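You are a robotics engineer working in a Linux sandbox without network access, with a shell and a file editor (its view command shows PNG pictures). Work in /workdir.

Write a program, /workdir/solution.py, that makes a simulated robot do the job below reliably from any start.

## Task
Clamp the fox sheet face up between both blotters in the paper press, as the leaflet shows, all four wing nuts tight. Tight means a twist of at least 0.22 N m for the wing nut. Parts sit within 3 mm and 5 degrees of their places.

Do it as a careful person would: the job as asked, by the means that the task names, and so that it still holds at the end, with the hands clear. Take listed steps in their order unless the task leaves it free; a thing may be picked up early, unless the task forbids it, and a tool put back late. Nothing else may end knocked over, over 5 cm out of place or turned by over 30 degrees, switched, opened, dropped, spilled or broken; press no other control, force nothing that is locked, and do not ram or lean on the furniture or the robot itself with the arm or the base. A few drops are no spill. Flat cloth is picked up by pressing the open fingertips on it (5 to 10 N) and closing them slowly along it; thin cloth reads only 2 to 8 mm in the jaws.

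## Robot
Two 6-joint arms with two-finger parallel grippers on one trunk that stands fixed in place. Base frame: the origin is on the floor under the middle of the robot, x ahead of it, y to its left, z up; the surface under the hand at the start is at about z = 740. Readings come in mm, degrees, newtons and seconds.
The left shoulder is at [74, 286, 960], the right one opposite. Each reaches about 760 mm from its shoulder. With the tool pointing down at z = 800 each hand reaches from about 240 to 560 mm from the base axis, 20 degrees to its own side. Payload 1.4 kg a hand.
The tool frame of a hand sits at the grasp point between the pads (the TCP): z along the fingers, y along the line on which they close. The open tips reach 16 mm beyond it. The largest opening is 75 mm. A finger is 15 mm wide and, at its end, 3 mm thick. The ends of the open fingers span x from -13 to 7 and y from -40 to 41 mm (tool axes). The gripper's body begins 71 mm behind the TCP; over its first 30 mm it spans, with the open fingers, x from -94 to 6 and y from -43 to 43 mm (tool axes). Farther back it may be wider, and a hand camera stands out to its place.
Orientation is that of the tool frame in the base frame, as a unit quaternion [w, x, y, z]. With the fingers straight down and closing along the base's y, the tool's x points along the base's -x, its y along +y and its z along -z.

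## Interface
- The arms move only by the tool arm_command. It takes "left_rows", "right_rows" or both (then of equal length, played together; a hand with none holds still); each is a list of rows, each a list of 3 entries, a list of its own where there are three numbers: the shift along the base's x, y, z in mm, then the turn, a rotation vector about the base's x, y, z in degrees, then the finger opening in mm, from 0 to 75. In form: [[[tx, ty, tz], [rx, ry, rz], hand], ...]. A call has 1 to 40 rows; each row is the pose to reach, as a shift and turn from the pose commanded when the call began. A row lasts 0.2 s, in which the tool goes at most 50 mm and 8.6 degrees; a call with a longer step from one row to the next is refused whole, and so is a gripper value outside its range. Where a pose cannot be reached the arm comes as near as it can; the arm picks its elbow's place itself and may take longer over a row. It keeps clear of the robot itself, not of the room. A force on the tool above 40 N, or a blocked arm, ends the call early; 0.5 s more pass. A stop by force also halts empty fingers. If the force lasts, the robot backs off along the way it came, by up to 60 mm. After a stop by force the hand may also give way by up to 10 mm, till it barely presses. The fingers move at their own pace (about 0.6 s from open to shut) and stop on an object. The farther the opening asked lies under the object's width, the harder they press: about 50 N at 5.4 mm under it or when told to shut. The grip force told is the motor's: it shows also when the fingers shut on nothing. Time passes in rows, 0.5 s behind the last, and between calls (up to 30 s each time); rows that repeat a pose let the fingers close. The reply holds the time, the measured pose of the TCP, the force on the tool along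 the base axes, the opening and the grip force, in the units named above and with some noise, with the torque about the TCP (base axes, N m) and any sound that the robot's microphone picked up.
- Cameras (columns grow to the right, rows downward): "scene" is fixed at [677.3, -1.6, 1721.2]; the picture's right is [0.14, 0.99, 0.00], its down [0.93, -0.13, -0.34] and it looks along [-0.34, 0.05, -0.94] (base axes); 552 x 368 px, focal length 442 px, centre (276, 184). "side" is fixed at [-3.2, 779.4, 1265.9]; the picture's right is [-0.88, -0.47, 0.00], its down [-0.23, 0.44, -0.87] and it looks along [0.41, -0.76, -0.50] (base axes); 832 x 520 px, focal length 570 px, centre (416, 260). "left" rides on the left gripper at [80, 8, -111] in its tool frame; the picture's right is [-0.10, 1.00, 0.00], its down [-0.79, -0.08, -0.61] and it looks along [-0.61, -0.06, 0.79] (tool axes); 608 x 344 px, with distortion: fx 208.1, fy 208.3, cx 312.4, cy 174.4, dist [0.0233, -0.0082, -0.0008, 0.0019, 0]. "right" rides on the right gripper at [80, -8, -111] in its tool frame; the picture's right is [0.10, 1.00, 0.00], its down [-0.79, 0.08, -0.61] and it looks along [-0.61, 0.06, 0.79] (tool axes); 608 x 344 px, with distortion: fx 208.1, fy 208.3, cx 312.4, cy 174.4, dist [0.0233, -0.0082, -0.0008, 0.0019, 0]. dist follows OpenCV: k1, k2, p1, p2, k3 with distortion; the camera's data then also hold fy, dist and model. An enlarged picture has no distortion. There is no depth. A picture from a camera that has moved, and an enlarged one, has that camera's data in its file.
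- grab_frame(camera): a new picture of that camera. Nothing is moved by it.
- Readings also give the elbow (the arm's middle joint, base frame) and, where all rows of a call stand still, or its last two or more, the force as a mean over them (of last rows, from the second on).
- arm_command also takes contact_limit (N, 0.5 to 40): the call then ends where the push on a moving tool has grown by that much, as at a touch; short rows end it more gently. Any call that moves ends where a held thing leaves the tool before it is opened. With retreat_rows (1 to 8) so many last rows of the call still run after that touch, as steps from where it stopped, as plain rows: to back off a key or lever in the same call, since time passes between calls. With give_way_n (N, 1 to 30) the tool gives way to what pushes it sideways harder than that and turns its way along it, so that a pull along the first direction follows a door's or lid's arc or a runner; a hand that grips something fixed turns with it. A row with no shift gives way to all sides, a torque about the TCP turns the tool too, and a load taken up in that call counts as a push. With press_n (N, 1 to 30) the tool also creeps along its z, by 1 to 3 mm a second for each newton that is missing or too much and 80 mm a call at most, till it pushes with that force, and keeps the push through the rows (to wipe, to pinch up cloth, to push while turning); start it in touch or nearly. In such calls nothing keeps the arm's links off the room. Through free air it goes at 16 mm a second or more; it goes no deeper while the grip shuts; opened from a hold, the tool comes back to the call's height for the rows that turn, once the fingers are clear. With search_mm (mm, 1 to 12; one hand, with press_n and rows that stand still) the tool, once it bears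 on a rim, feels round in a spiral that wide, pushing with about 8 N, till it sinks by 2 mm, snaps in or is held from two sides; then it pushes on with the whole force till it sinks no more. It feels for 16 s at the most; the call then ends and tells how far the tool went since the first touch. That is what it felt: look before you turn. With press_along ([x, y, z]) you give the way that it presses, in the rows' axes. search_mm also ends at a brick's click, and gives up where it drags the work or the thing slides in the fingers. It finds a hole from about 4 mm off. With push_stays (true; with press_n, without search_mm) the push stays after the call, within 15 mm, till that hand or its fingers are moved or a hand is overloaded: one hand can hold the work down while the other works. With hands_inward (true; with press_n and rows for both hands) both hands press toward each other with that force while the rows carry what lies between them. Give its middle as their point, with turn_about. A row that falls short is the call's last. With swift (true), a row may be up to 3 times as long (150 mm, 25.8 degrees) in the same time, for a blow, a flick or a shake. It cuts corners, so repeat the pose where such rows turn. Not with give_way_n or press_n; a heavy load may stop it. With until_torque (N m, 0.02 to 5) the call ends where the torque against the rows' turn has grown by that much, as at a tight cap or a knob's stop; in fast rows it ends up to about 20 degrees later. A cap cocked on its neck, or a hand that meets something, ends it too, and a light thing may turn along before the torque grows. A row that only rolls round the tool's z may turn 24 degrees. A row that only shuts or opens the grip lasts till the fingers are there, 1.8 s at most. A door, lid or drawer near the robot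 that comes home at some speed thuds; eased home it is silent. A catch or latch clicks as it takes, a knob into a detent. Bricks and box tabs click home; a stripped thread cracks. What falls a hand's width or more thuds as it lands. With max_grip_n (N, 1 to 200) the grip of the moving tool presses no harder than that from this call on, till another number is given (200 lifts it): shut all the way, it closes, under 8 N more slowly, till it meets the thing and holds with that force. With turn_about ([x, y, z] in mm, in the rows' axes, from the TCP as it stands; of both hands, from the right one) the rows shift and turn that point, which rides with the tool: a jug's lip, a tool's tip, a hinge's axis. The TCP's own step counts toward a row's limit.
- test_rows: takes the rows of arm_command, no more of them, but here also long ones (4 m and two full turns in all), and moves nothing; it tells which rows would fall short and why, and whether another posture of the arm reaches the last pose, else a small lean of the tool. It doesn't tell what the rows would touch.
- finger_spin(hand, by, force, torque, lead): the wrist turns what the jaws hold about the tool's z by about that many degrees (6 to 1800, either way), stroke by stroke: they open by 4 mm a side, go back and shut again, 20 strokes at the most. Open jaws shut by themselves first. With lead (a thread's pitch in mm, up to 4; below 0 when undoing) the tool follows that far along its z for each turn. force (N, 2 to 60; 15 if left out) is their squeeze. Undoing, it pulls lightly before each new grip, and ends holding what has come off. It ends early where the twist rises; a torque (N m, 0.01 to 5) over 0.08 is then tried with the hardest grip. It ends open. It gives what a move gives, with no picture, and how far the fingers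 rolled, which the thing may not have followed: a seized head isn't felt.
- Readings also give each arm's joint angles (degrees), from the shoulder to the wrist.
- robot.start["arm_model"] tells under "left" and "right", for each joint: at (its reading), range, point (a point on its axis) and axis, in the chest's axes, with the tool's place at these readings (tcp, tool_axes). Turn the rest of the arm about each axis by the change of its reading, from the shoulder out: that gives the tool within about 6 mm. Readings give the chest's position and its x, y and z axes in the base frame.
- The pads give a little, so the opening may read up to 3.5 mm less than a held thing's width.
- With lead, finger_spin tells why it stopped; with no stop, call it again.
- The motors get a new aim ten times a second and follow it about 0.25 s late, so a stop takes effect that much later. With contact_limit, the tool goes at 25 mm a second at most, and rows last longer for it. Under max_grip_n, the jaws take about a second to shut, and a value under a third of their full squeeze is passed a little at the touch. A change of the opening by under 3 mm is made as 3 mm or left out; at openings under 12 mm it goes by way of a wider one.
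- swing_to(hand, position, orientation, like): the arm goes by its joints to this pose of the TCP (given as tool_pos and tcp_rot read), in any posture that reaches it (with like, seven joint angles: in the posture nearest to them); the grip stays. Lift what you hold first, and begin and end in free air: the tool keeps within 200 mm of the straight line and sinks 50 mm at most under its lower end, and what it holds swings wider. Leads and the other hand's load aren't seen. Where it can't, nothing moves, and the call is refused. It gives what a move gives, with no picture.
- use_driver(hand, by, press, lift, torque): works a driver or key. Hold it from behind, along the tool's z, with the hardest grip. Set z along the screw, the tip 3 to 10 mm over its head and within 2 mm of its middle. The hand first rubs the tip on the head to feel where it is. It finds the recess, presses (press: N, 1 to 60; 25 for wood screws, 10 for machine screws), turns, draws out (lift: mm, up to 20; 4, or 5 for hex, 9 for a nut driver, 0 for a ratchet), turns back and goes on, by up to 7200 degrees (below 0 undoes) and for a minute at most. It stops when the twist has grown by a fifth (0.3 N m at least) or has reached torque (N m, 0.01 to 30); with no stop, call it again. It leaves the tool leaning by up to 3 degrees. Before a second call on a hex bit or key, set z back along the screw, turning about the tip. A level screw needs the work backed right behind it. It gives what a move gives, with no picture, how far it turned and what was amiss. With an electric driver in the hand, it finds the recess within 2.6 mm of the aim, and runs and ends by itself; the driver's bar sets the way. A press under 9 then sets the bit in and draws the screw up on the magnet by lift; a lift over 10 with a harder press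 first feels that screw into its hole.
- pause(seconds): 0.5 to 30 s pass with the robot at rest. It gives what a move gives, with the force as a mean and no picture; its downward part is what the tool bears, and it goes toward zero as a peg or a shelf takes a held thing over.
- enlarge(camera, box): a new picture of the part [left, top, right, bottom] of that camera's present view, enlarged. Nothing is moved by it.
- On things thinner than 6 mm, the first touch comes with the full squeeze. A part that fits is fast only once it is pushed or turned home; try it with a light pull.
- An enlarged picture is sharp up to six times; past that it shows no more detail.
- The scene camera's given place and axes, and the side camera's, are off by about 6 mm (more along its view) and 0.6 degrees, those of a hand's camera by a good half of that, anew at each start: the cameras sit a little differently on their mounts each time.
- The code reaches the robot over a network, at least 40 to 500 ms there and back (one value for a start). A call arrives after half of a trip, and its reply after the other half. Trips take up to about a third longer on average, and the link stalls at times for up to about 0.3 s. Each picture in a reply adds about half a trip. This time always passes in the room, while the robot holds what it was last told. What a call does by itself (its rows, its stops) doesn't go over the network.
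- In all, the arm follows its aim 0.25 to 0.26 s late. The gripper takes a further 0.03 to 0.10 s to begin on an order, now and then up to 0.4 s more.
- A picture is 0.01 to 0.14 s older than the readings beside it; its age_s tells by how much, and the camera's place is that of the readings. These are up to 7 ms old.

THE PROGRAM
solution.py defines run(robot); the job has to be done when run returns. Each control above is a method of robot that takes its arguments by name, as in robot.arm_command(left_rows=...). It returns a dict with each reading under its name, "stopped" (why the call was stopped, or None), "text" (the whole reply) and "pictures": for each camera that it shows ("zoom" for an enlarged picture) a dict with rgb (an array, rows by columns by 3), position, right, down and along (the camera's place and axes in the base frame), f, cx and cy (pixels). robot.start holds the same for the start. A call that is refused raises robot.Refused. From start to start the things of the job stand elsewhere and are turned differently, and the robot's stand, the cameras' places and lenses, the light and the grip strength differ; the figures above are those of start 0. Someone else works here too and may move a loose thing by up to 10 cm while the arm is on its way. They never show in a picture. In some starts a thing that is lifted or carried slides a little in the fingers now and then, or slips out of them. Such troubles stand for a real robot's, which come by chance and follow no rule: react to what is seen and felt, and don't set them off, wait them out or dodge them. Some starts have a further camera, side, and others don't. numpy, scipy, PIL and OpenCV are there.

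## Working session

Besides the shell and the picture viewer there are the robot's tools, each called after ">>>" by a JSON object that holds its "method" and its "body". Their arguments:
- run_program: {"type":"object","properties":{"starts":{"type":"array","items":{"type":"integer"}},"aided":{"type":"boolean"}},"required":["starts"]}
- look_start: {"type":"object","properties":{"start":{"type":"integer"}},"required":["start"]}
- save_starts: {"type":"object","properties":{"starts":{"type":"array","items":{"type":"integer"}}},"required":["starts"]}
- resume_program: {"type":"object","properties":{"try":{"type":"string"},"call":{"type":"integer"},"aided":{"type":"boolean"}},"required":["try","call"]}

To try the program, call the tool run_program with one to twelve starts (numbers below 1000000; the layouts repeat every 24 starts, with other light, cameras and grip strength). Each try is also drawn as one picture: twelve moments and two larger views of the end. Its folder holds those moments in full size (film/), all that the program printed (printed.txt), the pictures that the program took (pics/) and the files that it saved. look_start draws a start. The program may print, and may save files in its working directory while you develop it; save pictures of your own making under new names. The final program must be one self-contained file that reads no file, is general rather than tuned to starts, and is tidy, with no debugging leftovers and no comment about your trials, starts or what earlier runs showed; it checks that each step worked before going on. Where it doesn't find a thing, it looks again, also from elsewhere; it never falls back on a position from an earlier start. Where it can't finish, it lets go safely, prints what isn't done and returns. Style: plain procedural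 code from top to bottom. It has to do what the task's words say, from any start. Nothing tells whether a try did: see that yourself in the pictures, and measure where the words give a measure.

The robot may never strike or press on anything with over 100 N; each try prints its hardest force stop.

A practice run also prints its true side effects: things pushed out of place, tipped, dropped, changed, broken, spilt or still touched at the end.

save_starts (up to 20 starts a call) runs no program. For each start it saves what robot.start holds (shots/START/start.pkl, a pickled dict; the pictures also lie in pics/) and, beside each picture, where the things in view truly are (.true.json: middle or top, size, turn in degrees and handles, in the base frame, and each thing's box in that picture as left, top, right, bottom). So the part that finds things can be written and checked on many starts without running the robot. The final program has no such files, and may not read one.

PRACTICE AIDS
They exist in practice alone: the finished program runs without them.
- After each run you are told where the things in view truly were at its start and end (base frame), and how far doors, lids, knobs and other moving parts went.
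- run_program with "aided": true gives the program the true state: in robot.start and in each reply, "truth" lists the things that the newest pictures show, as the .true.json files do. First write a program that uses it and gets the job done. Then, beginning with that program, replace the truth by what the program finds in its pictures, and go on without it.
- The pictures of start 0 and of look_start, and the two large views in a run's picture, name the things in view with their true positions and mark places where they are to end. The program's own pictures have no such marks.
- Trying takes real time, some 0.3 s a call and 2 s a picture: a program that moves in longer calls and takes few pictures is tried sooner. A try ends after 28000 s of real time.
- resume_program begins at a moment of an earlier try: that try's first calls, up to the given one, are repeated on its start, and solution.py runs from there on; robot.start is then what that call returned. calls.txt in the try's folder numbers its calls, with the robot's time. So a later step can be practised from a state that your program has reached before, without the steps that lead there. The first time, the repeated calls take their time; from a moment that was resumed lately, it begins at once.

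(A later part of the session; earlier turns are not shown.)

```bash
cd /workdir && cat src/i_plate.py src/l_moving.py
```

```text
# ---------------------------------------------------------------- plate

HANDLE_OPENING, PLATE_WEIGHT = 50, 3.6


def plate_place():
    return job.base @ flat(0, 0, stack_height(3))


def handle_grips():
    """Tool poses in the plate's axes that hold the handle over the middle, each with its lean."""
    grips = []
    for yaw, lean in itertools.product((0, 180), range(-20, 51, 5)):
        R = pointing_down(yaw, lean)
        T = pose(R, 27 * Z - R @ [-2, 0, 5])
        grips.append((shifted(T, max(0, PLATE_THICK + 4 - apply(T, TIP_CORNERS)[:, 2].min()) * Z), lean))
    return grips


def plan_plate():
    """The arm and the grip with which the plate can be both taken and laid."""
    options = []
    for arm, (grip, lean), yaw in itertools.product(job.arms, handle_grips(), (0, 180)):
        place = plate_place() @ flat(0, 0, 0, yaw)
        ends = [job.plate.T @ grip, place @ grip]
        room = room_along(arm, ends + [shifted(T, 75 * Z) for T in ends])
        if room > 1 and all(posture_ok(arm, T, HANDLE_OPENING, 1, ["handle", "plate"]) for T in ends):
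            options.append((min(room, 18) - abs(lean) / 4 + whim(), arm, grip))
    if not options:
        raise Trouble("no hand can bring the plate to the press")
    log("plate room", max(o[0] for o in options))  # DEV
    return max(options, key=lambda o: o[0])[1:]


def take_handle(arm, grip):
    travel(arm, shifted(job.plate.T @ grip, 45 * Z), HANDLE_OPENING)
    view = hand_view(arm, apply(job.plate.T, corners(PRESS)), 30)
    seen, found = locate_plate(view, job.plate.T, 20)
    show("plate", view, between(job.plate.T, seen), found)  # DEV
    if found < 0.45:
        raise Trouble("the plate is not where it was seen")
    job.plate.T = seen
    settle(arm, shifted(seen @ grip, 45 * Z), 3)
    checked(glide(arm, seen @ grip, speed=10))
    settle(arm, seen @ grip, 1.5)
    take_hold(arm, job.plate, 2 * HANDLE[1])


def see_plate_in_hand(arm):
    """Measures with the hand's camera how the plate hangs in the fingers."""
    expected = tool_pose(arm) @ arm.hold
    view = hand_view(arm, apply(expected, corners(PRESS)), 20)
    guesses = [turned(expected, tool_pose(arm)[:3, 3], expected[:3, 1], a) for a in (0, 3, -3, 7, -7)]
    T, found = best_fit(view, PLATE, guesses, 4, [3, 3, 3, 3, 3, 1])
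    show("inhand", view, between(expected, T), found)  # DEV
    if found < 0.45:
        raise Trouble("the plate is not in the hand as it was")
    carry(arm, inv(tool_pose(arm)) @ T)


def see_held_plate(arm, reach):
    """Measures with the fixed camera where the plate hangs over the base."""
    expected = tool_pose(arm) @ arm.hold
    view = scene_view(apply(expected, corners(PRESS)), 25)
    T, found = best_fit(view, PLATE, nudged(expected), reach, [10, 10, 0.02, 0.02, 0.02, 3], 0.88)
    show("plate", view, between(expected, T), found)  # DEV
    if found < 0.45:
        raise Trouble("the plate is not in the hand as it was")
    carry(arm, inv(tool_pose(arm)) @ T)


def wiggle(arm, radius, twist, sink, rows=16):
    """Circles the commanded pose outward and back to the middle, turning to and fro and sinking."""
    commands = []
    for i in range(1, rows + 1):
        size, phase = np.sin(np.pi * i / rows), i * np.pi / 3
        shift = [size * radius * np.cos(phase), size * radius * np.sin(phase), -sink * min(1, 2 * i / rows)]
        commands.append(twisted(arm.command, np.r_[shift, 0, 0, size * twist * np.sin(0.63 * phase)]))
    return checked(send(arm, commands))


def height_over(arm, place):
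    return (tool_pose(arm) @ arm.hold)[2, 3] - place[2, 3]


def lower_plate(arm, place, aside):
    """Brings the plate's holes over the studs, aiming aside by that much, and lets it down; tells whether it went on."""
    tips = STUD_HEIGHT - stack_height(3)
    above = shifted(place, [*aside, tips + 6])
    see_plate_in_hand(arm)
    for _ in range(4):
        settle(arm, above @ inv(arm.hold), 0.8, 4)
        see_held_plate(arm, 5)
        off = between(tool_pose(arm) @ arm.hold, above)
        log("hover", off, arm.sag)  # DEV
        if np.hypot(*off[:2]) < 0.9 and abs(off[5]) < 0.4:
            break
    rel("press plate")  # DEV
    checked(rise(arm, tips - 6 - height_over(arm, place), 3))
    log("lower", height_over(arm, place) - tips, between(place, tool_pose(arm) @ arm.hold), arm.force)  # DEV
    wiggle(arm, 3, 0.75, 5)
    log("lower", height_over(arm, place) - tips, between(place, tool_pose(arm) @ arm.hold), arm.force)  # DEV
    if height_over(arm, place) > tips - 7:
        rel("press plate")  # DEV
        checked(glide(arm, shifted(above, 5 * Z) @ inv(arm.hold), speed=5))
        return False
    arm.burden = 0 * Z
    push(arm, -(height_over(arm, place) + 12) * Z, 3)
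    for _ in range(4):
        before = height_over(arm, place)
        wiggle(arm, 2, 0.5, 5, 8)
        if before - height_over(arm, place) < 0.7:
            see_plate_in_hand(arm)
            log("seat", before, height_over(arm, place), arm.force)  # DEV
            if height_over(arm, place) < 4.5:
                return True
    arm.burden = -PLATE_WEIGHT * Z
    checked(glide(arm, shifted(above, 5 * Z) @ inv(arm.hold), speed=5))
    return False


def take_plate():
    arm, grip = plan_plate()
    log("PLAN", arm.name, grip[:3, 2])  # DEV
    take_handle(arm, grip)
    arm.burden = -PLATE_WEIGHT * Z
    lifted = shifted(tool_pose(arm), 70 * Z)
    checked(glide(arm, lifted, speed=10))
    settle(arm, lifted, 4)
    see_plate_in_hand(arm)


def put_plate_back(arm):
    """Sets the held plate down where it was taken."""
    T = levelled(job.plate.T, job.plate.T[2, 3]) @ inv(arm.hold)
    if between(T, tool_pose(arm))[2] > 10:
        travel(arm, shifted(T, 50 * Z), speed=30)
    checked(glide(arm, T, speed=6))
    arm.burden, arm.sag = 0 * Z, np.zeros(6)
    bear_down(arm, T, 2)
    let_go(arm, HANDLE_OPENING)


def lay_plate():
    if job.closed:
        return
    take_plate()
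    arm = holder_of(job.plate)
    place = max((plate_place() @ flat(0, 0, 0, yaw) for yaw in (0, 180)),
                key=lambda place: room_along(arm, [shifted(place, z * Z) @ inv(arm.hold) for z in (0, 60)]))
    travel(arm, shifted(place, 60 * Z) @ inv(arm.hold), speed=30)
    see_held_plate(arm, 12)
    checked(glide(arm, shifted(place, 40 * Z) @ inv(arm.hold), speed=8))
    if not any(lower_plate(arm, place, aside) for aside in ((0, 0), (0, 0), (-1.5, 0), (1.5, 0), (0, 1.5), (0, -1.5))):
        raise Trouble("the plate does not go on the studs")
    arm.sag = np.zeros(6)
    checked(send(arm, [forward(arm, arm.q)]))
    let_go(arm, HANDLE_OPENING, "laid")
    job.plate.T, job.closed = place, True
    checked(rise(arm, 45))
    park(arm)
    rel("blotter", "press plate"); snapshot("plate")  # DEV


# ---------------------------------------------------------------- moving things to where the arms can work

# The larger this is, in square mm, the later the towed press swings in behind its stud.
SWING_LAG = 36000


def see_press(guesses, reach):
    """Measures with the fixed camera where the closed press stands, which is near one of the guessed bases."""
    plates = [base @ inv(job.base) @ job.plate.T for base in guesses]
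    view = scene_view([apply(T, corners(PRESS)) for T in plates], reach + 15)
    T, found = best_fit(view, PLATE, nudged(best_overlaps(view, PLATE, plates, reach)[0]), 5, [30, 30, 0.02, 0.02, 0.02, 5], 0.8)
    show("press", view, between(plates[0], T), found)  # DEV
    if found < 0.45:
        raise Trouble("the press is not where it was")
    press_is_at(levelled(levelled(T, job.plate.T[2, 3]) @ inv(job.plate.T) @ job.base, BASE_Z))


def leading_seat(shift):
    return max(job.seats, key=lambda seat: stud_tip(seat) @ shift)


def towed(shift):
    """Where the base ends when its leading stud is drawn along by the shift: it swings in behind that stud."""
    seat, base = leading_seat(shift), job.base
    for _ in range(5):
        tip = stud_tip(seat, base)
        swing_in = np.degrees(np.cross(tip - base[:3, 3], shift / 5)[2] / SWING_LAG)
        base = shifted(turned(base, tip, Z, swing_in), shift / 5)
    return base


def off_path(target, points):
    """How far the points lie from the ground that the press may sweep on its way to the target."""
    way = between(job.base, target)
    return np.min([box_distance(twisted(job.base, share * way * [1, 1, 1, 1, 1, turn]), (*PRESS, 200), points)
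                   for share in np.linspace(0, 1, 10) for turn in (0.3, 1.5)], axis=0)


def within_one_reach(base, spare):
    seats = sorted(job.seats, key=lambda seat: -stud_tip(seat, base)[0])
    return any(all(spin_room(arm, seat, base) > spare for seat in seats) for arm in job.arms)


def working_place():
    """The nearest place for the press where one hand can turn all four nuts."""
    if within_one_reach(job.base, 6 if job.home is None else 2):
        return job.base
    rack = apply(job.rack, along_sides(corners((50, 70)), 6)[0])
    shifts = sorted(itertools.product(range(-200, 41, 10), range(-105, 361, 15), [0]), key=lambda d: np.hypot(1.2 * d[0], d[1]))
    bases = [towed(np.array(shift, float)) for shift in shifts if np.hypot(*shift[:2]) > 24]
    for inset, spare in ((72, 15), (58, 12), (45, 9), (40, 7), (32, 5)):
        for base in bases:
            if (over_board(base[:3, 3], -inset) and within_one_reach(base, spare)
                    and off_path(base, rack).min() > min(10, off_path(job.base, rack).min() - 3)):
                return base
    raise Trouble("there is no place where a hand reaches all four studs")


def haul(arm, way, weight=0.0):
    """Slides the gripped press along the twist, bearing this weight, and lets go; tells how far the hand came.

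    The pull that this takes is learnt from how far the soft arm falls short.
    """
    start, length, share = tool_pose(arm), np.linalg.norm(way[:2]) + 0.01, 0.0
    pull = 2 * unit(way[:3])
    for _ in range(int(length / 25) + 8):
        goal = twisted(start, way * min(share + 30 / length, 1))
        arm.burden = -pull - weight * Z
        checked(glide(arm, goal, speed=6))
        share = between(start, tool_pose(arm))[:2] @ way[:2] / length ** 2
        log("haul", share * length, pull[:2], between(goal, tool_pose(arm)), arm.force)  # DEV
        if (1 - share) * length < 3 or arm.adrift:
            break
        pull = pull + 0.09 * between(tool_pose(arm), goal)[:3] * [1, 1, 0]
        pull = pull * min(1, 16 / np.linalg.norm(pull))
    arm.burden = 0 * Z
    checked(send(arm, joint_rows(arm, [arm.q], 8)))
    come = between(start, tool_pose(arm)) * [1, 1, 0, 0, 0, 1]
    let_go(arm, NUT_OPENING, "laid")
    checked(rise(arm, 45))
    park(arm)
    return come


def take_stud(arm, seat, yaw):
    if seat.nut:
        foot, gap, wings = come_to_nut(arm, seat)
        return take_hub(arm, foot + gap * Z, wings_at(arm, foot, wings)[0])

    def round_stud(tip):
        return tips_round(tip - 4 * Z, pointing_down(yaw, SPIN_LEAN), tip[2] - 0.75 * bare_length(seat))

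    tip = stud_tip(seat)
    travel(arm, shifted(round_stud(tip), 22 * Z), 36)
    tip = find_stud(hand_view(arm, [tip, tip - 20 * Z], 26), seat, tip, 18)
    checked(glide(arm, shifted(round_stud(tip), 14 * Z), round_stud(tip), speed=8))
    return shut_round(arm, round_stud(tip), 8)


def tow_press(target):
    """Draws the press along by a stud, so that nothing rubs on the sheets, which are not clamped yet."""
    seat = leading_seat(between(job.base, target)[:3])
    shift, options = stud_tip(seat, target) - stud_tip(seat), []
    for arm, turn in itertools.product(job.arms, range(-80, 81, 20)):
        yaw = heading(stud_tip(seat) - arm.root) + turn
        T = on_stud(seat, yaw, SPIN_LEAN)
        room = min(room_for(arm, T, NUT_OPENING, names_at(seat)), joints_for(arm, shifted(T, shift + 40 * Z))[1], 12)
        options.append((room - abs(turn) / 100, arm, yaw))
    room, arm, yaw = max(options, key=lambda o: o[0])
    if room < 0:
        raise Trouble("no hand can draw the press to where it is wanted")
    log("TOW", arm.name, seat.index, shift, between(job.base, target), room)  # DEV
    job.home = job.base if job.home is None else job.home
    take_stud(arm, seat, yaw)
    guess = towed(haul(arm, np.r_[shift, 0, 0, 0])[:3])
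    see_press([turned(guess, stud_tip(seat, guess), Z, a) for a in (0, 4, -4, 8, -8, 12, -12, 16, -16)], 16)
    rel("blotter", "press plate")  # DEV


def plan_slide(target):
    """The arm and the grip on the handle with which the press can be slid to the target."""
    options, skip = [], ["handle", "plate", "stud", "base"] + [name_of(part) for part in press_parts()]
    for arm, (grip, lean) in itertools.product(job.arms, handle_grips()):
        ends = [job.plate.T @ grip, target @ inv(job.base) @ job.plate.T @ grip]
        room = room_along(arm, ends + [shifted(T, 45 * Z) for T in ends])
        if (room > 1 and posture_ok(arm, ends[0], HANDLE_OPENING, 1, skip[:2])
                and posture_ok(arm, ends[1], HANDLE_OPENING, 5, skip)):
            options.append((min(room, 24) - abs(lean) / 4, arm, grip))
    if not options:
        raise Trouble("no hand can slide the press to where it is wanted")
    return max(options, key=lambda o: o[0])[1:]


def slide_press(target):
    """Slides the clamped press by its handle, with a part of its weight taken off the board."""
    arm, grip = plan_slide(target)
    log("SLIDE", arm.name, grip[:3, 2], between(job.base, target))  # DEV
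    plate = job.plate.T
    take_handle(arm, grip)
    come = haul(arm, between(job.base, target), 4)
    job.plate.T = plate
    see_press(swivelled(twisted(job.base, come), (0, 4, -4)), 20)
    rel("blotter", "press plate")  # DEV


def setting_down(kind, hold, R, spot):
    """The tool pose, turned as R, in which the held part or the fingers just touch the spot."""
    T = pose(R, spot - R @ apply(hold, kind.middle))
    lowest = np.vstack([apply(T @ hold, np.vstack(kind.body)), apply(T, TIP_CORNERS)])[:, 2].min()
    return shifted(T, (spot[2] - lowest) * Z)


def righting_lean(hold, wanted=0):
    """The lean in which the hand holds the part most nearly at the wanted tilt, and by how much it misses that."""
    miss, lean = min((abs(tilt_of(pose(pointing_down(0, lean), 0 * Z) @ hold) - wanted), lean) for lean in range(-28, 45, 3))
    return lean, miss


def free_spots(part, near, target):
    """Places on the board with room for the fingers and off the press's way, nearest to the point first."""
    grid = itertools.product(np.arange(30 - BOARD[0], 120, 20), np.arange(30 - BOARD[1], BOARD[1] - 29, 20), [0])
    spots = apply(job.board, list(grid))
    room = clearances(np.c_[spots + 8 * Z, np.zeros(len(spots))][:, None], ["table", "board", name_of(part)]).min(0)
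    spots = spots[(room > 42) & (off_path(target, spots) > 52)]
    return spots[np.argsort(np.linalg.norm(spots - near, axis=1))]


def ways_to_take(part, righting, original=None):
    """Arm, turn, lean and the lean for setting down, for all grips on a part; the best first.

    A nut that has tipped beyond its side is righted in steps, from one way of resting to the next.
    """
    options, tilt = [], tilt_of(part.T)
    wanted, allowed = (0, 35) if tilt < 105 else (85, 12) if tilt < 150 else (118, 12)
    skews = (0, 10, -10, 20, -20) if part.kind is WASHER and not lies_flat(part) else (0,)
    for arm, lean in itertools.product(job.arms, range(-25, 45, 6)):
        for turn, askew in itertools.product([best_grip(arm, part, lean)[1]] if lies_flat(part) else (0, 180), skews):
            T = grip_pose(part, turn + askew, lean)
            later, miss = righting_lean(inv(T) @ part.T, wanted) if righting else (lean, 0)
            room = room_for(arm, T, grip_size(part)[1], [name_of(original or part)]) if miss < allowed else 0
            if room > 0:
                rating = min(room, 8) - miss / 2 - (abs(lean - 8) + abs(later - 8)) / 12 - abs(askew) / 2 + whim()
                options.append((rating, arm, turn + askew, lean, later))
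    return [option[1:] for option in sorted(options, key=lambda o: -o[0])]


def plan_setting_down(arm, part, hold, lean, takers, target):
    """The tool pose that sets the part on a free spot: upright for one of the takers, else ready for righting."""
    near = np.mean([hand.root * [1, 1, 0] + [330, 0, BOARD_Z] for hand in [arm] + takers[:1]], axis=0)
    for spot in free_spots(part, near, target)[:40]:
        for turn in (0, 30, -30, 60, -60, 90, -90):
            T = setting_down(part.kind, hold, pointing_down(heading(spot - arm.root) + turn, lean), spot)
            if room_for(arm, T, grip_size(part)[1], [name_of(part)]) < 3:
                continue
            laid = SimpleNamespace(kind=part.kind, T=T @ hold)
            if tilt_of(laid.T) > 40:
                if ways_to_take(laid, True, part):
                    return T
                continue
            laid.T = levelled(laid.T, spot[2] - underside(part.kind))
            if not takers or any(best_grip(taker, laid, SPIN_LEAN, part)[0] > 4 for taker in takers):
                return T
    return None


def set_down(arm, T):
    part = arm.held
    travel(arm, shifted(T, 35 * Z))
    settle(arm, shifted(T, 35 * Z), 3, 2)
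    bear_down(arm, T, 2)
    let_go(arm, min(75, arm.gap + 16))
    checked(rise(arm, 40))
    look_at(arm, part, 14)


def move_small(parts, takers, target):
    """Brings one of the washers or nuts to a free spot off the press's way, if it can be upright and to a taker."""
    for righting, wanted in ((True, takers), (True, []), (False, [])):
        for part in parts:
            if lies_flat(part) and wanted is not takers:
                continue
            for arm, turn, lean, later in ways_to_take(part, righting)[:12]:
                hold = inv(grip_pose(part, turn, lean)) @ part.T
                T = plan_setting_down(arm, part, hold, later, wanted, target)
                if T is not None:
                    log("MOVE", arm.name, part.T[:3, 3], tilt_of(part.T), turn, lean, later, T[:3, 3])  # DEV
                    if pick_small(arm, part, turn, lean):
                        set_down(arm, T)
                    return
    raise Trouble("no hand can move a loose part to a better place")
```

```bash
cd /workdir && cat src/j_small.py src/m_steps.py
```

```text
# ---------------------------------------------------------------- washers and nuts in the hand

# With this lean the wrist stands over the fingertips, so the arm hardly moves as they turn.
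SPIN_LEAN = 11


def lies_flat(part):
    return tilt_of(part.T) < 14


def underside(kind):
    return kind.middle[2] - kind.half[2]


def grip_size(part):
    """The part's width where it is gripped, and the opening with which the fingers come."""
    if part.kind is WASHER:
        return 22, 36
    return (16, 30) if lies_flat(part) else (39.5, 54)


def grip_pose(part, turn, lean):
    """The tool round a washer, the hub of a standing nut or the wing tips of a lying one."""
    T = part.T
    if lies_flat(part):
        bottom = apply(T, underside(part.kind) * Z)
        return tips_round(bottom + 4 * Z, pointing_down(heading(T[:3, 0]) + turn, lean), bottom[2])
    if part.kind is WASHER:
        return tips_round(apply(T, 3 * Z), pointing_down(heading(T[:3, 2]) + turn, lean), max(BOARD_Z, T[2, 3] - 9))
    level = apply(T, np.vstack(NUT.body))[:, 2].min()
    return tips_round(apply(T, 12 * Z), pointing_down(heading(T[:3, 0]) + 90 + turn, lean), level)


def roomiest(arm, choices, opening, skip, lift=45):
    """Of the choices (tool pose, yaw), the room to spare and the yaw of the best; the wrist is rather left straight."""
    rated = []
    for T, yaw in choices:
        room = min(15, room_for(arm, T, opening, skip, lift=lift))
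        rated.append((room - abs(joints_for(arm, T)[0][5]) / 200 + whim() * (room > 4), room, yaw))
    return max(rated)[1:]


def best_grip(arm, part, lean, original=None):
    """The room to spare and the turn of the best grip with this lean; a part may be a stand-in for its original."""
    turns = range(0, 360, 20) if part.kind is WASHER and lies_flat(part) else (0, 180)
    return roomiest(arm, [(grip_pose(part, turn, lean), turn) for turn in turns], grip_size(part)[1], [name_of(original or part)])


def pick_small(arm, part, turn, lean):
    """Takes a washer or a nut, unless the hand's camera shows it lying otherwise than was thought; tells which."""
    width, opening = grip_size(part)
    travel(arm, shifted(grip_pose(part, turn, lean), 42 * Z), opening)
    if not look_at(arm, part, 18):
        return False
    above = shifted(grip_pose(part, turn, lean), (np.ptp(apply(part.T, np.vstack(part.kind.body))[:, 2]) + 4) * Z)
    checked(glide(arm, above))
    settle(arm, above, 1.2)
    if not look_at(arm, part, 6):
        checked(rise(arm, 25))
        return False
    T = grip_pose(part, turn, lean)
    bear_down(arm, T)
    log("down", between(T, tool_pose(arm)), arm.force)  # DEV
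    if tool_pose(arm)[2, 3] > T[2, 3] + 4:
        raise Trouble("the fingers did not get down beside the part")
    take_hold(arm, part, width)
    carry(arm, inv(T) @ part.T)
    checked(send(arm, [forward(arm, arm.q)]))
    checked(rise(arm, 35))
    return True


def in_tool_axes(arm, view):
    back = inv(tool_pose(arm))
    return SimpleNamespace(**{**vars(view), "T": back @ view.T, "screens": [apply(back, body) for body in view.screens]})


def see_hold(arm, view):
    """Measures how the small part lies in the hand; that it has sunk or tipped is believed only where it is plain."""
    view, kind = in_tool_axes(arm, view), arm.held.kind
    hold, found = best_fit(view, kind, [shifted(arm.hold, x * X) for x in (0, 2, -2, -5)], 2.5, [4, 0.3, 0.02, 0.05, 0.05, 3], 0.75)
    sunk, sunk_fit = best_fit(view, kind, [hold, shifted(hold, [-2, 0, 3])], 2.5, [4, 0.3, 2, 0.05, 0.05, 3], max(0.7, found))
    tipped, tipped_fit = best_fit(view, kind, [sunk], 2.5, [4, 0.3, 2, 0.05, 8, 3])
    show("hold", view, hold[:3, 3], found, sunk[:3, 3], sunk_fit, between(arm.hold, tipped)[4], tipped_fit)  # DEV
    if abs(sunk[2, 3] - hold[2, 3]) > 2 and sunk_fit > found + 0.03:
        hold, found = sunk, sunk_fit
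    if abs(between(hold, tipped)[4]) > 3 and tipped_fit > found + 0.1:
        hold, found = tipped, tipped_fit
    if found < 0.4:
        raise Trouble("the part is no longer in the hand as it was")
    carry(arm, hold)


# ---------------------------------------------------------------- putting parts on the studs

def new_seats():
    """For each stud, in crosswise order: the parts on it, and how far its nut has come."""
    return [SimpleNamespace(index=i, washer=None, nut=None, down=False, tight=False) for i in (0, 2, 1, 3)]


def stud_tip(seat, base=None):
    return apply(job.base if base is None else base, STUDS[seat.index] + STUD_HEIGHT * Z)


def bare_length(seat):
    return STUD_HEIGHT - stack_height(3) - PLATE_THICK - (8 if seat.washer else 0)


def bare_stud(seat):
    """The stud as far as it shows, in axes at its tip."""
    length = bare_length(seat)
    marks = [circle(-length * Z, 11, 40) + (dark_inside,)] if seat.washer else []
    return make_kind([np.vstack([cylinder(4, -length, -1), circle(0 * Z, 3, 32)[0]])], steely, any_edge, 0.8, marks)


def on_stud(seat, yaw, lean, base=None):
    """The tool pose in which the hand holds a part that is all the way down on the stud."""
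    bottom = stud_tip(seat, base) - bare_length(seat) * Z
    return tips_round(bottom + 4 * Z, pointing_down(yaw, lean), bottom[2])


def names_at(seat):
    return ["stud%d" % seat.index] + [name_of(part) for part in (seat.washer, seat.nut) if part]


def best_approach(arm, seat, lean):
    """The room to spare and the yaw with which a washer is best put on this stud."""
    yaws = heading(stud_tip(seat) - arm.root) + np.arange(-100, 101, 20)
    return roomiest(arm, [(on_stud(seat, yaw, lean), yaw) for yaw in yaws], 36, names_at(seat), 60)


def find_stud(view, seat, tip, reach):
    T, found = locate(view, bare_stud(seat), [flat(*tip)], reach, [reach, reach, 0.4, 0.01, 0.01, 0.01])
    show("stud", view, T[:3, 3] - tip, found)  # DEV
    if found < 0.4:
        raise Trouble("a stud is not where it was seen")
    return T[:3, 3]


def see_stud(arm, seat, tip, reach):
    """Measures in one picture the part in the hand and the stud below it; returns the stud's tip."""
    body = np.vstack(arm.held.kind.body)
    view = hand_view(arm, np.vstack([apply(tool_pose(arm) @ arm.hold, body), tip, tip - 20 * Z]), reach + 6)
    see_hold(arm, view)
    view.screens += [apply(tool_pose(arm) @ arm.hold, piece) for piece in arm.held.kind.body]
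    return find_stud(view, seat, tip, reach)


def holding_over(arm, tip, yaw, gap):
    """The tool pose that holds the part level and its underside gap mm over the tip."""
    R = inv(arm.hold)[:3, :3]
    T = flat(*tip + (gap - underside(arm.held.kind)) * Z, yaw - heading(-R[:, 0]))
    return T @ inv(arm.hold)


def gap_over(arm, tip):
    return apply(tool_pose(arm) @ arm.hold, underside(arm.held.kind) * Z) - tip


def landing(arm, tip):
    """How far from the tip the held part comes down when the arm dips."""
    gap = gap_over(arm, tip)
    return (gap + (gap[2] + 0.5) * dip_way(arm))[:2]


def line_up(arm, seat, tip, yaw, aside):
    """Aims the held part, from just above, at the stud, guided by the hand's camera; returns the stud's tip."""
    hover = shifted(holding_over(arm, tip, yaw, 0), -7 * dip_way(arm))
    checked(glide(arm, hover, speed=10))
    for _ in range(4):
        if not 3 < gap_over(arm, tip)[2] < 11 or np.hypot(*landing(arm, tip)) > 4:
            settle(arm, shifted(holding_over(arm, tip, yaw, 0), -7 * dip_way(arm)), 3, 3)
        trim(arm, lambda: landing(arm, tip) - aside)
        tip = see_stud(arm, seat, tip, 3)
        log("lined", landing(arm, tip), gap_over(arm, tip)[2])  # DEV
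        if np.hypot(*landing(arm, tip) - aside) < 0.7:
            break
    return tip


def touch_downs(arm, seat, yaw):
    """Lets the held part down on the stud, again and again with a slightly other aim; yields the stud's tip."""
    travel(arm, holding_over(arm, stud_tip(seat), yaw, 28))
    tip = see_stud(arm, seat, stud_tip(seat), 18)
    for ahead, across in ((0, 0), (0, 0), (1.3, 0), (-1.3, 0), (0, 1.3), (0, -1.3)):
        tip = line_up(arm, seat, tip, yaw, (rot(Z, yaw) @ [ahead, across, 0])[:2])
        dip(arm, gap_over(arm, tip)[2] + 10)
        log("touch", gap_over(arm, tip), arm.force)  # DEV
        yield tip
        checked(rise(arm, 10 - gap_over(arm, tip)[2], 5))
    raise Trouble("a washer or a nut does not go on its stud")


def washer_place(seat, tip):
    return flat(*tip - (bare_length(seat) - 4) * Z)


def washer_is_on(view, seat, tip):
    """Whether the view shows a washer lying round this stud, which had none."""
    place = washer_place(seat, tip)
    view.screens.append(apply(flat(*tip), cylinder(4.5, 4 - bare_length(seat), 0)))
    T, found = best_fit(view, WASHER, [place], 3, [2, 2, 0.05, 0.05, 0.05, 0.05])
    show("seated", view, between(place, T), found)  # DEV
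    return found > 0.45 and np.linalg.norm(between(place, T)[:2]) < 4


def fit_washer(arm, seat, yaw):
    for tip in touch_downs(arm, seat, yaw):
        if gap_over(arm, tip)[2] > -4:
            push(arm, -4 * Z)
        if gap_over(arm, tip)[2] < -4:
            break
    checked(glide(arm, holding_over(arm, tip, yaw, 2 - bare_length(seat)), speed=5))
    washer = arm.held
    let_go(arm, 36)
    checked(rise(arm, 35))
    if not washer_is_on(hand_view(arm, washer_place(seat, tip)[:3, 3], 28), seat, tip):
        raise Trouble("a washer did not stay on its stud")
    washer.T, washer.state, seat.washer = washer_place(seat, stud_tip(seat)), "on", washer


# ---------------------------------------------------------------- the steps of the job

def loose(parts):
    return [part for part in parts if part.state == "loose"]


def in_the_way(target):
    """The loose parts that the press would meet on its way to the target."""
    if np.linalg.norm(between(job.base, target)) < 1:
        return []
    return [part for part in loose(job.washers + job.nuts) if off_path(target, part.T[:3, 3]) < 16 + part.kind.half[0]]


def plan_washer(target):
    """The best way to bring a flat washer straight to a bare stud, or None; those in the press's way go first."""
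    options, first = [], [name_of(part) for part in in_the_way(target)]
    for arm, lean in itertools.product(job.arms, (SPIN_LEAN, 0, 22)):
        takes = [best_grip(arm, part, lean) + (part,) for part in loose(job.washers) if lies_flat(part)]
        puts = [best_approach(arm, seat, lean) + (seat,) for seat in job.seats if not seat.washer]
        for (take_room, turn, part), (put_room, yaw, seat) in itertools.product(takes, puts):
            if take_room > 0 and put_room > 3:
                rating = min(take_room, put_room, 8) - abs(lean - SPIN_LEAN) / 6 + 20 * (name_of(part) in first) + whim()
                options.append((rating, arm, part, turn, lean, seat, yaw))
    return max(options, key=lambda o: o[0])[1:] if options else None


def bring_press():
    """Looks afresh at the press's way to its working place; clears a part off that way, or else tows the press."""
    survey()
    target = working_place()
    if in_the_way(target):
        move_small(in_the_way(target), [], target)
    elif target is not job.base:
        tow_press(target)


def put_washers():
    for _ in range(20):
        bare = [seat for seat in job.seats if not seat.washer]
        if not bare:
            rel("blotter", "press plate", "spacer washer"); snapshot("washers")  # DEV
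            return
        if not loose(job.washers):
            raise Trouble("a washer was not found")
        target = working_place()
        option = plan_washer(target)
        takers = [arm for arm in job.arms if any(best_approach(arm, seat, SPIN_LEAN)[0] > 3 for seat in bare)]
        if option:
            arm, part, turn, lean, seat, yaw = option
            log("WASHER", arm.name, part.T[:3, 3], turn, lean, seat.index, yaw)  # DEV
            if pick_small(arm, part, turn, lean):
                fit_washer(arm, seat, yaw)
        elif target is job.base or takers and (in_the_way(target) or not all(map(lies_flat, loose(job.washers)))):
            first = [name_of(part) for part in in_the_way(target)]
            move_small(sorted(loose(job.washers), key=lambda w: (name_of(w) not in first, lies_flat(w))), takers, target)
        else:
            bring_press()
    raise Trouble("the washers are not all on")


def plan_nut():
    """The best way to bring a standing nut straight to a stud that has none, or None."""
    options = []
    for seat in job.seats:
        for arm in [] if seat.nut else spinners(seat):
            for part in filter(lies_flat, loose(job.nuts)):
                room, turn = best_grip(arm, part, SPIN_LEAN)
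                if room > 0:
                    rating = min(room, 6) + min(spin_room(arm, seat), 10) / 2 - part.T[1, 3] / 1000 + whim()
                    options.append((rating, arm, part, turn, seat))
    return max(options, key=lambda o: o[0])[1:] if options else None


def bring_nut(bare):
    """Starts a nut on a stud or, where none lies ready for that, moves one to where it can be taken to the bare one."""
    option = plan_nut()
    if option:
        arm, part, turn, seat = option
        log("NUT", arm.name, part.T[:3, 3], turn, seat.index)  # DEV
        if pick_small(arm, part, turn, SPIN_LEAN):
            start_nut(arm, seat)
    else:
        move_small(sorted(loose(job.nuts), key=lambda nut: -nut.T[1, 3] - 30 * whim()), spinners(bare), job.base)


def put_nuts():
    for _ in range(30):
        target = working_place()
        started = [seat for seat in job.seats if seat.nut and not seat.down]
        bare = [seat for seat in job.seats if not seat.nut]
        if target is not job.base:
            bring_press()
        elif started:
            arms = spinners(started[0])
            run_down(min(arms, key=lambda arm: np.linalg.norm(tool_pose(arm)[:3, 3] - stud_tip(started[0]))), started[0])
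            snapshot("down%d" % sum(seat.down for seat in job.seats))  # DEV
        elif not bare:
            return
        elif not loose(job.nuts):
            raise Trouble("a nut was not found")
        else:
            bring_nut(bare[0])
    raise Trouble("the nuts are not all on")


def tighten_nuts():
    """Goes round crosswise until none of the nuts gives any more at the full twist."""
    firm = 0
    for seat in job.seats * 9:
        arms = spinners(seat)
        if not arms:
            bring_press()
            continue
        tight, went = tighten(max(arms, key=lambda arm: arm.side), seat)
        firm = 0 if not tight else firm + 1 if went < 12 else 1
        rel("press plate", "wing nut", "press base")  # DEV
        if firm == 4:
            snapshot("tight")  # DEV
            return
    raise Trouble("the nuts are not all tight")


def return_press():
    for shift, turn in ((5, 3), (8, 5), (20, 10)):
        way = between(job.base, job.base if job.home is None else job.home)
        if np.linalg.norm(way[:2]) < shift and abs(way[5]) < turn:
            return
        slide_press(job.home)
    raise Trouble("the press is not back at its place")


def calibrate_arms():
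    for arm in job.arms:
        if not arm.calibrated:
            calibrate(arm)
    snapshot("cal")  # DEV


# ---------------------------------------------------------------- recovery

def put_away(arm):
    """Sets a held washer or nut down on a free spot."""
    part = arm.held
    checked(rise(arm, 35))
    T = plan_setting_down(arm, part, arm.hold, righting_lean(arm.hold)[0], [], job.base)
    if T is None:
        raise Trouble("there is no free spot for the part in the hand")
    set_down(arm, T)


def on_a_stud(part, T):
    """Whether the part is a nut that is so low over a stud that its thread may have taken."""
    return part.kind is NUT and any(np.linalg.norm(T[:3, 3] - stud_tip(seat) + 8 * Z) < 14 for seat in job.seats)


def make_safe(arm):
    """Relaxes the arm, sets down what it holds, except a sheet, and takes the hand clear."""
    part = arm.held
    arm.burden = arm.burden * Z * (not job.closed)
    note(job.robot.pause(seconds=1))
    if arm.adrift:
        regain(arm)
    send(arm, joint_rows(arm, [against_friction(arm, arm.q, arm.q)], 8))
    if any(part is sheet for sheet in job.sheets):
        checked(rise(arm, 30))
        return
    if part is job.plate and arm.gap > 12 and not job.closed:
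        put_plate_back(arm)
    elif part and part is not job.plate and arm.gap > 8 and not on_a_stud(part, tool_pose(arm) @ arm.hold):
        put_away(arm)
    release(arm)


def release(arm):
    """Opens the hand where it is and takes it up where it is near anything."""
    arm.burden = 0 * Z
    let_go(arm, max(arm.opening, arm.gap + 20))
    if job.closed:
        job.plate.T, job.plate.state = plate_place(), "laid"
    if clearance(arm_balls(arm, arm.q, arm.opening)) < 25:
        rise(arm, 40)


def lower_load(arm):
    """Lowers what the hand holds until it is just over whatever is beneath."""
    for _ in range(4):
        glide(arm, shifted(tool_pose(arm), -max(0, clearance(tool_balls(tool_pose(arm), arm.opening, arm.load))) * Z), speed=8)


def withdraw(arm):
    """Lets go safely of anything that the hand still holds and folds the arm away."""
    for action in (make_safe, lower_load, release):
        try:
            if arm.held or arm.opening < 10:
                action(arm)
        except (Trouble, job.robot.Refused) as trouble:
            print("While letting go: %s." % trouble)
    try:
        park(arm)
    except (Trouble, job.robot.Refused) as trouble:
        print("The %s arm is not folded away: %s." % (arm.name, trouble))


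def progress():
    return job.stacked + job.closed + sum(bool(seat.washer) + bool(seat.nut) + seat.down for seat in job.seats)


def whim():
    """A random amount for rating a choice; it grows with the setbacks since the last progress, so other ways get tried."""
    return 2.5 * job.setbacks * job.chance.random() if job.setbacks and progress() <= job.reached else 0.0


def attempt(step):
    """Runs a step; after trouble it makes the hands safe, looks round anew and goes on with the step."""
    job.setbacks, job.reached = 0, progress()
    while True:
        try:
            if job.troubled:
                for arm in job.arms:
                    make_safe(arm)
                survey()
                job.troubled = False
            return step()
        except (Trouble, job.robot.Refused) as trouble:
            log("TROUBLE", step.__name__, repr(trouble)); snapshot("trouble%d" % job.calls)  # DEV
            job.setbacks = 1 if progress() > job.reached else job.setbacks + 1
            job.troubled, job.reached = True, max(job.reached, progress())
            if job.setbacks == 8:
                raise Trouble(str(trouble))


def start_job(robot):
    job.robot = robot
    job.robot = Spy(robot)  # DEV
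    job.arms = [make_arm("left"), make_arm("right")]
    note(robot.start)
    job.scene_pose = camera_pose(robot.start["pictures"]["scene"])
    job.sheets, job.plate = [new_part(kind, None, "racked") for kind, _, _ in SLOTS], new_part(PLATE, None)
    job.washers, job.nuts, job.seats = [], [], new_seats()
    job.base = job.home = None
    job.setbacks, job.chance = 0, np.random.default_rng(0)
    job.stacked, job.surveyed, job.closed, job.troubled = 0, False, False, False


STEPS = [(survey, "finding the parts"), (calibrate_arms, "calibrating the arms"), (stack_sheets, "laying the sheets"),
         (lay_plate, "laying the plate"), (survey, "finding the washers and nuts"),
         (put_washers, "putting on the washers"), (put_nuts, "putting on the nuts"),
         (tighten_nuts, "tightening the nuts"), (return_press, "sliding the press back to its place")]


def do_steps(steps):
    for i, (step, _) in enumerate(steps):
        try:
            attempt(step)
        except Trouble as trouble:
            print("Not done: %s (%s)." % (", ".join(name for _, name in steps[i:]), trouble))
            return False
    return True


def run(robot):
    start_job(robot)
    if do_steps(STEPS):
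        print("The press is loaded and its four nuts are tight.")
    for arm in job.arms:
        withdraw(arm)
```

```bash
cd /workdir && cat src/k_nuts.py src/dev.py; cat t38.py
```

```text
# ---------------------------------------------------------------- wing nuts

PITCH, NUT_OPENING = 1.25, 56
# The nuts are first left this far over their washers, so that none of them tips the plate.
SLACK = 0.9
TIGHT_TORQUE = 0.36


def middle_yaw(arm, point):
    """The yaw of the hand over the point at which the wrist can turn equally far both ways."""
    outward = heading(point - arm.root)
    return outward - joints_for(arm, round_hub(point, outward))[0][5]


def spin_room(arm, seat, base=None):
    """The room to spare that the arm has for half-turn strokes at this stud."""
    outward, room = heading(stud_tip(seat, base) - arm.root), 99
    for turn in (0, 90, -90, 45, -45):
        T = on_stud(seat, outward + turn, SPIN_LEAN, base)
        room = min(room, joints_for(arm, shifted(T, 40 * Z))[1], joints_for(arm, T)[1])
        if room < 0 or room_for(arm, T, NUT_OPENING, ["stud", "part", "base", "plate", "handle"], lift=40) < 0:
            return -1
    return room


def spinners(seat):
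    """The arms that can turn a nut on this stud, the one with the most room first."""
    rated = [(spin_room(arm, seat), arm) for arm in job.arms]
    return [arm for room, arm in sorted(rated, key=lambda r: -r[0]) if room > 0]


def round_hub(bottom, yaw):
    """The tool pose with the fingers round the hub of a nut whose underside is at this point."""
    return tips_round(bottom + 6 * Z, pointing_down(yaw, SPIN_LEAN), bottom[2] + 3)


def swing(arm, T, axis, degrees, speed=25, **options):
    """Takes the tool from T round the upright line through the point axis."""
    poses = [turned(T, axis, Z, a) for a in np.linspace(0, degrees, int(abs(degrees) / 12) + 2)[1:]]
    return glide(arm, *poses, speed=speed, **options)


def see_nut(arm, seat, foot, gap, yaws):
    """Measures a nut on its stud: the middle of the washer's top, the gap between them and the wings' heading."""
    view = hand_view(arm, [foot - 8 * Z, foot + 30 * Z], 28)
    nut, found = locate(view, NUT, [flat(*foot + gap * Z, yaw) for yaw in yaws], 12, [10, 10, 0.02, 0.02, 0.02, 8])
    own = SimpleNamespace(**{**vars(view), "screens": view.screens + [apply(nut, piece) for piece in NUT.body]})
    under = flat(*nut[:2, 3], foot[2] - 4)
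    away = unit((foot - view.T[:3, 3]) * [1, 1, 0])
    rim = make_kind(WASHER.body, darkness, dark_inside, 1)
    washer, washer_fit = best_fit(own, rim, [shifted(under, d * away) for d in (0, 3, -3, 6, -6)], 3,
                                  [5, 5, 0.02, 0.02, 0.02, 0.02], 0.7)
    show("washer", own, washer[:3, 3] - foot, washer_fit)  # DEV
    foot, sight = apply(washer, 4 * Z), nut[:3, 3] - view.T[:3, 3]
    gap = nut[2, 3] - foot[2] + sight[2] * ((foot - nut[:3, 3]) @ away) / (sight @ away)
    nut, found = best_fit(view, NUT, [pose(nut[:3, :3], foot + gap * Z)], 1.5, [0.1, 0.1, 3, 0.02, 0.02, 5])
    show("nut", view, nut[2, 3] - foot[2], heading(nut[:3, 0]), found)  # DEV
    if found < 0.2 or washer_fit < 0.35 or not -3 < nut[2, 3] - foot[2] < 11:
        raise Trouble("a nut does not stand on its stud as it should")
    gap = max(0, nut[2, 3] - foot[2])
    seat.nut.T = flat(*stud_tip(seat) + (gap - bare_length(seat)) * Z, heading(nut[:3, 0]))
    return foot, gap, heading(nut[:3, 0])


def check_studs():
    """Looks with the fixed camera whether a washer or a nut has stayed on a stud or has left it."""
    for seat in job.seats:
        tip = stud_tip(seat)
        view = scene_view(tip, 40)
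        rings = np.array([circle(tip + 10 * Z, radius, 48)[0] for radius in (11, 13, 15, 17)])
        brass = brassy(sample(view.image, project(view, rings))).reshape(8, -1).mean(0).max()
        show("census", view, seat.index, brass)  # DEV
        if not seat.washer and washer_is_on(view, seat, tip):
            seat.washer = new_part(WASHER, washer_place(seat, tip), "on")
            job.washers.append(seat.washer)
        elif seat.washer and not seat.nut and brass > 0.25:
            seat.nut = new_part(NUT, flat(*tip - 3 * Z), "on")
            job.nuts.append(seat.nut)
        elif seat.nut and not seat.down and brass < 0.1:
            seat.nut.state, seat.nut = "loose", None


def start_nut(arm, seat):
    """Sets the held nut on the stud, gives it half a turn and tries with a light pull that the thread has taken."""
    yaw = middle_yaw(arm, stud_tip(seat)) + 90
    for tip in touch_downs(arm, seat, yaw):
        checked(swing(arm, holding_over(arm, tip, yaw, -9), tip, -180, 18))
        checked(glide(arm, holding_over(arm, tip, yaw - 180, 7), speed=4))
        log("pull", gap_over(arm, tip), arm.force)  # DEV
        if gap_over(arm, tip)[2] < 2.5 and arm.force[2] < -2.5:
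            break
        checked(glide(arm, holding_over(arm, tip, yaw - 180, 12), speed=4))
        checked(swing(arm, holding_over(arm, tip, yaw - 180, 12), tip, 180))
    checked(send(arm, [forward(arm, arm.q)]))
    seat.nut = arm.held
    let_go(arm, NUT_OPENING, "on")


def wings_at(arm, foot, wings):
    """The yaw that lines the fingers up with the wings, and how far the wrist can turn on from there."""
    middle = middle_yaw(arm, foot)
    ahead = 18 + wrap(wings - middle - 18, 180)
    return middle + ahead, ahead + 108


def come_to_nut(arm, seat):
    """Brings the open fingers to a nut on its stud and measures it."""
    foot = stud_tip(seat) - bare_length(seat) * Z
    gap, wings = seat.nut.T[2, 3] - foot[2], heading(seat.nut.T[:3, 0])
    if np.linalg.norm(tool_pose(arm)[:3, 3] - foot) > 45:
        travel(arm, shifted(round_hub(foot + gap * Z, wings_at(arm, foot, wings)[0]), 26 * Z), NUT_OPENING)
    return see_nut(arm, seat, foot, gap, wings + np.arange(0, 180, 15))


def shut_round(arm, T, width):
    """Shuts the fingers at T on a hub or a stud; goes higher where they meet the washer and lower where they miss."""
    opening = arm.opening
    for _ in range(4):
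        settle(arm, T, 1.5, 3)
        gap = fingers(arm, 0)
        log("hub", between(T, tool_pose(arm))[:3], gap)  # DEV
        if width - 4 < gap < width + 2:
            return T
        fingers(arm, opening)
        T = shifted(T, (tool_pose(arm)[2, 3] - T[2, 3] + (3 if gap > width else -3)) * Z)
        checked(glide(arm, T, speed=5))
    raise Trouble("the fingers did not close on a nut or a stud as they should")


def take_hub(arm, bottom, yaw):
    """Turns the open fingers round the stud to the yaw and shuts them on the nut's hub."""
    T, here, outward = round_hub(bottom, yaw), tool_pose(arm), heading(bottom - arm.root)
    start = outward + wrap(heading(-here[:3, 0]) - outward)
    height = (here[2, 3] - T[2, 3]) * (here[2, 3] - T[2, 3] > 8)
    if abs(yaw - start) > 3:
        checked(swing(arm, shifted(round_hub(bottom, start), height * Z), bottom, yaw - start))
    if height:
        checked(glide(arm, T, speed=10))
    return shut_round(arm, T, 16)


def turn_nut(arm, bottom, wings, degrees, torque, speed):
    """Turns a nut in strokes by the degrees or up to the torque; tells whether the torque stopped it."""
    while degrees > 20:
        yaw, travel_left = wings_at(arm, bottom, wings)
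        stroke = min(degrees, 180, travel_left)
        reply = swing(arm, take_hub(arm, bottom, yaw), bottom, -stroke, speed, until_torque=torque)
        log("stroke", stroke, wrap(yaw - heading(-tool_pose(arm)[:3, 0]) - 90) + 90, arm.torque[2], arm.gap, reply["stopped"])  # DEV
        fingers(arm, NUT_OPENING)
        if reply["stopped"]:
            regain(arm)
            return True
        bottom, wings, degrees = bottom - stroke * PITCH / 360 * Z, yaw - stroke + 1, degrees - stroke
    return False


def run_down(arm, seat):
    """Turns a started nut down until it is close over its washer."""
    for _ in range(5):
        foot, gap, wings = come_to_nut(arm, seat)
        degrees = (gap - SLACK) / PITCH * 360
        seat.down = degrees < 90
        if seat.down:
            break
        turn_nut(arm, foot + gap * Z, wings, min(degrees, 1260), 0.2, 25)
    checked(rise(arm, 35))
    if not seat.down:
        raise Trouble("a nut does not run down")


def tighten(arm, seat):
    """Turns a nut by half a turn at the most; tells whether it got tight and how far it went."""
    foot, gap, wings = come_to_nut(arm, seat)
    tight = turn_nut(arm, foot + gap * Z, wings, 180, TIGHT_TORQUE, 7.5)
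    went = (wings - see_nut(arm, seat, foot, gap, wings + np.arange(0, 180, 15))[2] + 10) % 180 - 10
    log("TIGHTEN", seat.index, gap, tight, went)  # DEV
    checked(rise(arm, 35))
    return tight, went


# development aids
import pickle, time, os
np.set_printoptions(precision=2, suppress=True, linewidth=200)
_n = [0]
def log(*a):
    with open('log.txt', 'a') as f:
        print('[%.0f #%d]' % (getattr(job, 'now', 0), getattr(job, 'calls', 0)), *[('%.2f' % x if isinstance(x, (float, np.floating)) else x) for x in a], file=f)
def overlay(view):
    im = np.ascontiguousarray(view.image[:, :, ::-1].astype('u1'))
    v, uv, w, g = getattr(job, 'last_fit', (None,) * 4)
    if v is view:
        for p, gg, ww in zip(uv, g, w):
            if abs(p).max() < 5000: cv2.circle(im, (int(p[0]), int(p[1])), 1, (0, 255, 0) if gg > .3 else (0, 0, 255) if ww > .3 else (255, 0, 0), -1)
    return im
def show(name, view, *a, **extra):
    _n[0] += 1
    os.makedirs('dbg', exist_ok=True)
    f = 'dbg/%03d_%s' % (_n[0], name)
    cv2.imwrite(f + '.jpg', overlay(view), [1, 88])
    pickle.dump(dict(rgb=view.image.astype('u1'), T=view.T, f=view.f, centre=view.centre, screens=view.screens, tools=[tool_pose(x) for x in job.arms], gaps=[x.gap for x in job.arms], **extra), open(f + '.pkl', 'wb'))
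    log(f[4:], *a)
def load_view(f):
    d = pickle.load(open(f, 'rb'))
    return SimpleNamespace(image=d['rgb'].astype('f4'), **d)
class Spy:
    def __init__(s, r): s.r = r; s.start = r.start; s.Refused = r.Refused; job.calls = 0; job.truth = r.start.get('truth')
    def __getattr__(s, k):
        def call(**kw):
            job.calls += 1
            r = getattr(s.r, k)(**kw)
            job.now = r.get('time_s', getattr(job, 'now', 0))
            if r.get('truth'): job.truth = r['truth']
            odd = [l for l in r['text'].split('\n') if not l.startswith(('time_s', 'left_', 'right_', 'chest', 'left joints', 'right joints', 'taken')) and 'times; it has' not in l]
            if odd: log('   >>', k, ' | '.join(odd)[:400])
            return r
        return call
KINDS = dict(NUT=NUT, WASHER=WASHER, PLATE=PLATE, BLOTTER=BLOTTER, FOX=FOX)
class _P(pickle.Pickler):
    def persistent_id(s, o):
        for k, v in KINDS.items():
            if o is v: return k
class _U(pickle.Unpickler):
    def persistent_load(s, k): return KINDS[k]
def snapshot(name):
    d = {k: v for k, v in vars(job).items() if k not in ('robot', 'last_fit')}
    with open('state_%s.pkl' % name, 'wb') as f: _P(f).dump((d, job.robot.start))
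    log('snapshot', name)
def load_state(f):
    d, start = _U(open(f, 'rb')).load()
    vars(job).update(d)
    for a in job.arms: a.burden = getattr(a, 'burden', 0 * Z)
    for k, v in dict(setbacks=0, chance=np.random.default_rng(0), home=None, stacked=3, surveyed=True, troubled=False, closed=job.plate.state=='laid').items():
        if not hasattr(job, k): setattr(job, k, v)
    if not hasattr(job, 'seats'): job.seats = new_seats()
    return start
def restore(robot, f):
    start = load_state(f); calls = job.calls
    now = robot.start
    job.robot = Spy(robot); job.robot.start = start; job.calls = calls
    if 'left_tool_pos' in now: note(now)
def truth(name):
    return [t for t in job.truth if t['name'] == name]
def shot(name, cam, P, pad):
    if cam == 'side': v = enlarged('side', camera_pose(job.robot.start['pictures']['side']), P, pad)
    elif cam == 'scene': v = scene_view(P, pad)
    else: v = hand_view(cam, P, pad)
    show(name, v); return v
def record(arm, part, options):
    with open('moves.pkl', 'ab') as f: pickle.dump((arm.name, np.array([inverse(arm, T)[0] for T in part]), arm.q, arm.held and arm.held.kind.half[0], arm.force, arm.torque, arm.gap, list(options)), f)
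def rel(*names):
    if not job.truth: return
    job.robot.grab_frame(camera='scene')
    if not truth('press base'): return log('TRUE no base')
    b=truth('press base')[0]
    log('TRUE',b['centre'][:2],b['yaw'],[(t['name'][-5:],np.subtract(t['centre'],b['centre']).tolist(),wrap(t['yaw']-b['yaw'],180),t['tilt']) for name in names for t in truth(name) if t['tilt'] not in (88,92) and t is not b])

def resume(robot, name):
    import glob
    best = None
    for f in sorted(glob.glob('/workdir/runs/*/state_%s.pkl' % name))[::-1][:60]:
        d, _ = _U(open(f, 'rb')).load()
        miss = abs(d['now'] - robot.start['time_s'])
        if best is None or miss < best[0]: best = (miss, f)
        if miss < 1.2: break
    restore(robot, best[1]); log('RESUMED', best[1][14:], best[0])

def tr(name,near):
    job.robot.grab_frame(camera='scene')
    c=[t for t in job.truth if t['name']==name]
    if not c: log('TRUE none',name);return
    t=min(c,key=lambda t:np.linalg.norm(np.subtract(t['centre'],near)))
    log('TRUE',t['name'],t['centre'],t.get('yaw'),t.get('tilt'))
    return t

def probe(arm, seat):
    foot, gap, wings = come_to_nut(arm, seat)
    take_hub(arm, foot, wings_at(arm, foot, wings)[0])
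    q0 = arm.q.copy(); c0 = inverse(arm, arm.command)[0]; out = []
    for k in range(1, 30):
        T = turned(forward(arm, c0), forward(arm, q0)[:3, 3], Z, -1.2 * k)
        send(arm, [T, T, T])
        out.append((round(float(q0[5] - arm.q[5]), 1), round(float(arm.torque[2]), 2)))
        if arm.torque[2] > 0.6: break
    log('PROBE', seat.index, out)
    send(arm, [forward(arm, arm.q)]); fingers(arm, NUT_OPENING)
    log('PROBE went', wings - see_nut(arm, seat, foot, gap, wings + np.arange(0, 180, 15))[2])
    rise(arm, 35)
from off import *
import lib,sys
d='runs/047_start69'; load_state(d+'/state_sheets.pkl')
v=load_view(d+'/dbg/287_laid.pkl')
lib.scene_view=lambda *a: v
lib.log=print
lib.show=lambda n,v,*a: print(n,a)
print(job.sheets[0].offset, job.sheets[1].offset, job.base)
lib.see_laid(2,True)
level=job.base@flat(0,0,4.6)
g=np.stack(np.meshgrid(np.arange(-100,100,.25),np.arange(-80,80,.25)),-1)
P=apply(level,np.dstack([g,0*g[...,0]]))
im=sample(v.image,project(v,P)); w=sample(without_wood(v).image,project(v,P))
out=np.vstack([im,w])[:,:,::-1].astype('u1').copy()
for k in (0,640): cv2.rectangle(out,(400-332,k+320-248),(400+332,k+320+248),(0,0,255),1)
cv2.imwrite('pics/a.png',out)
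```

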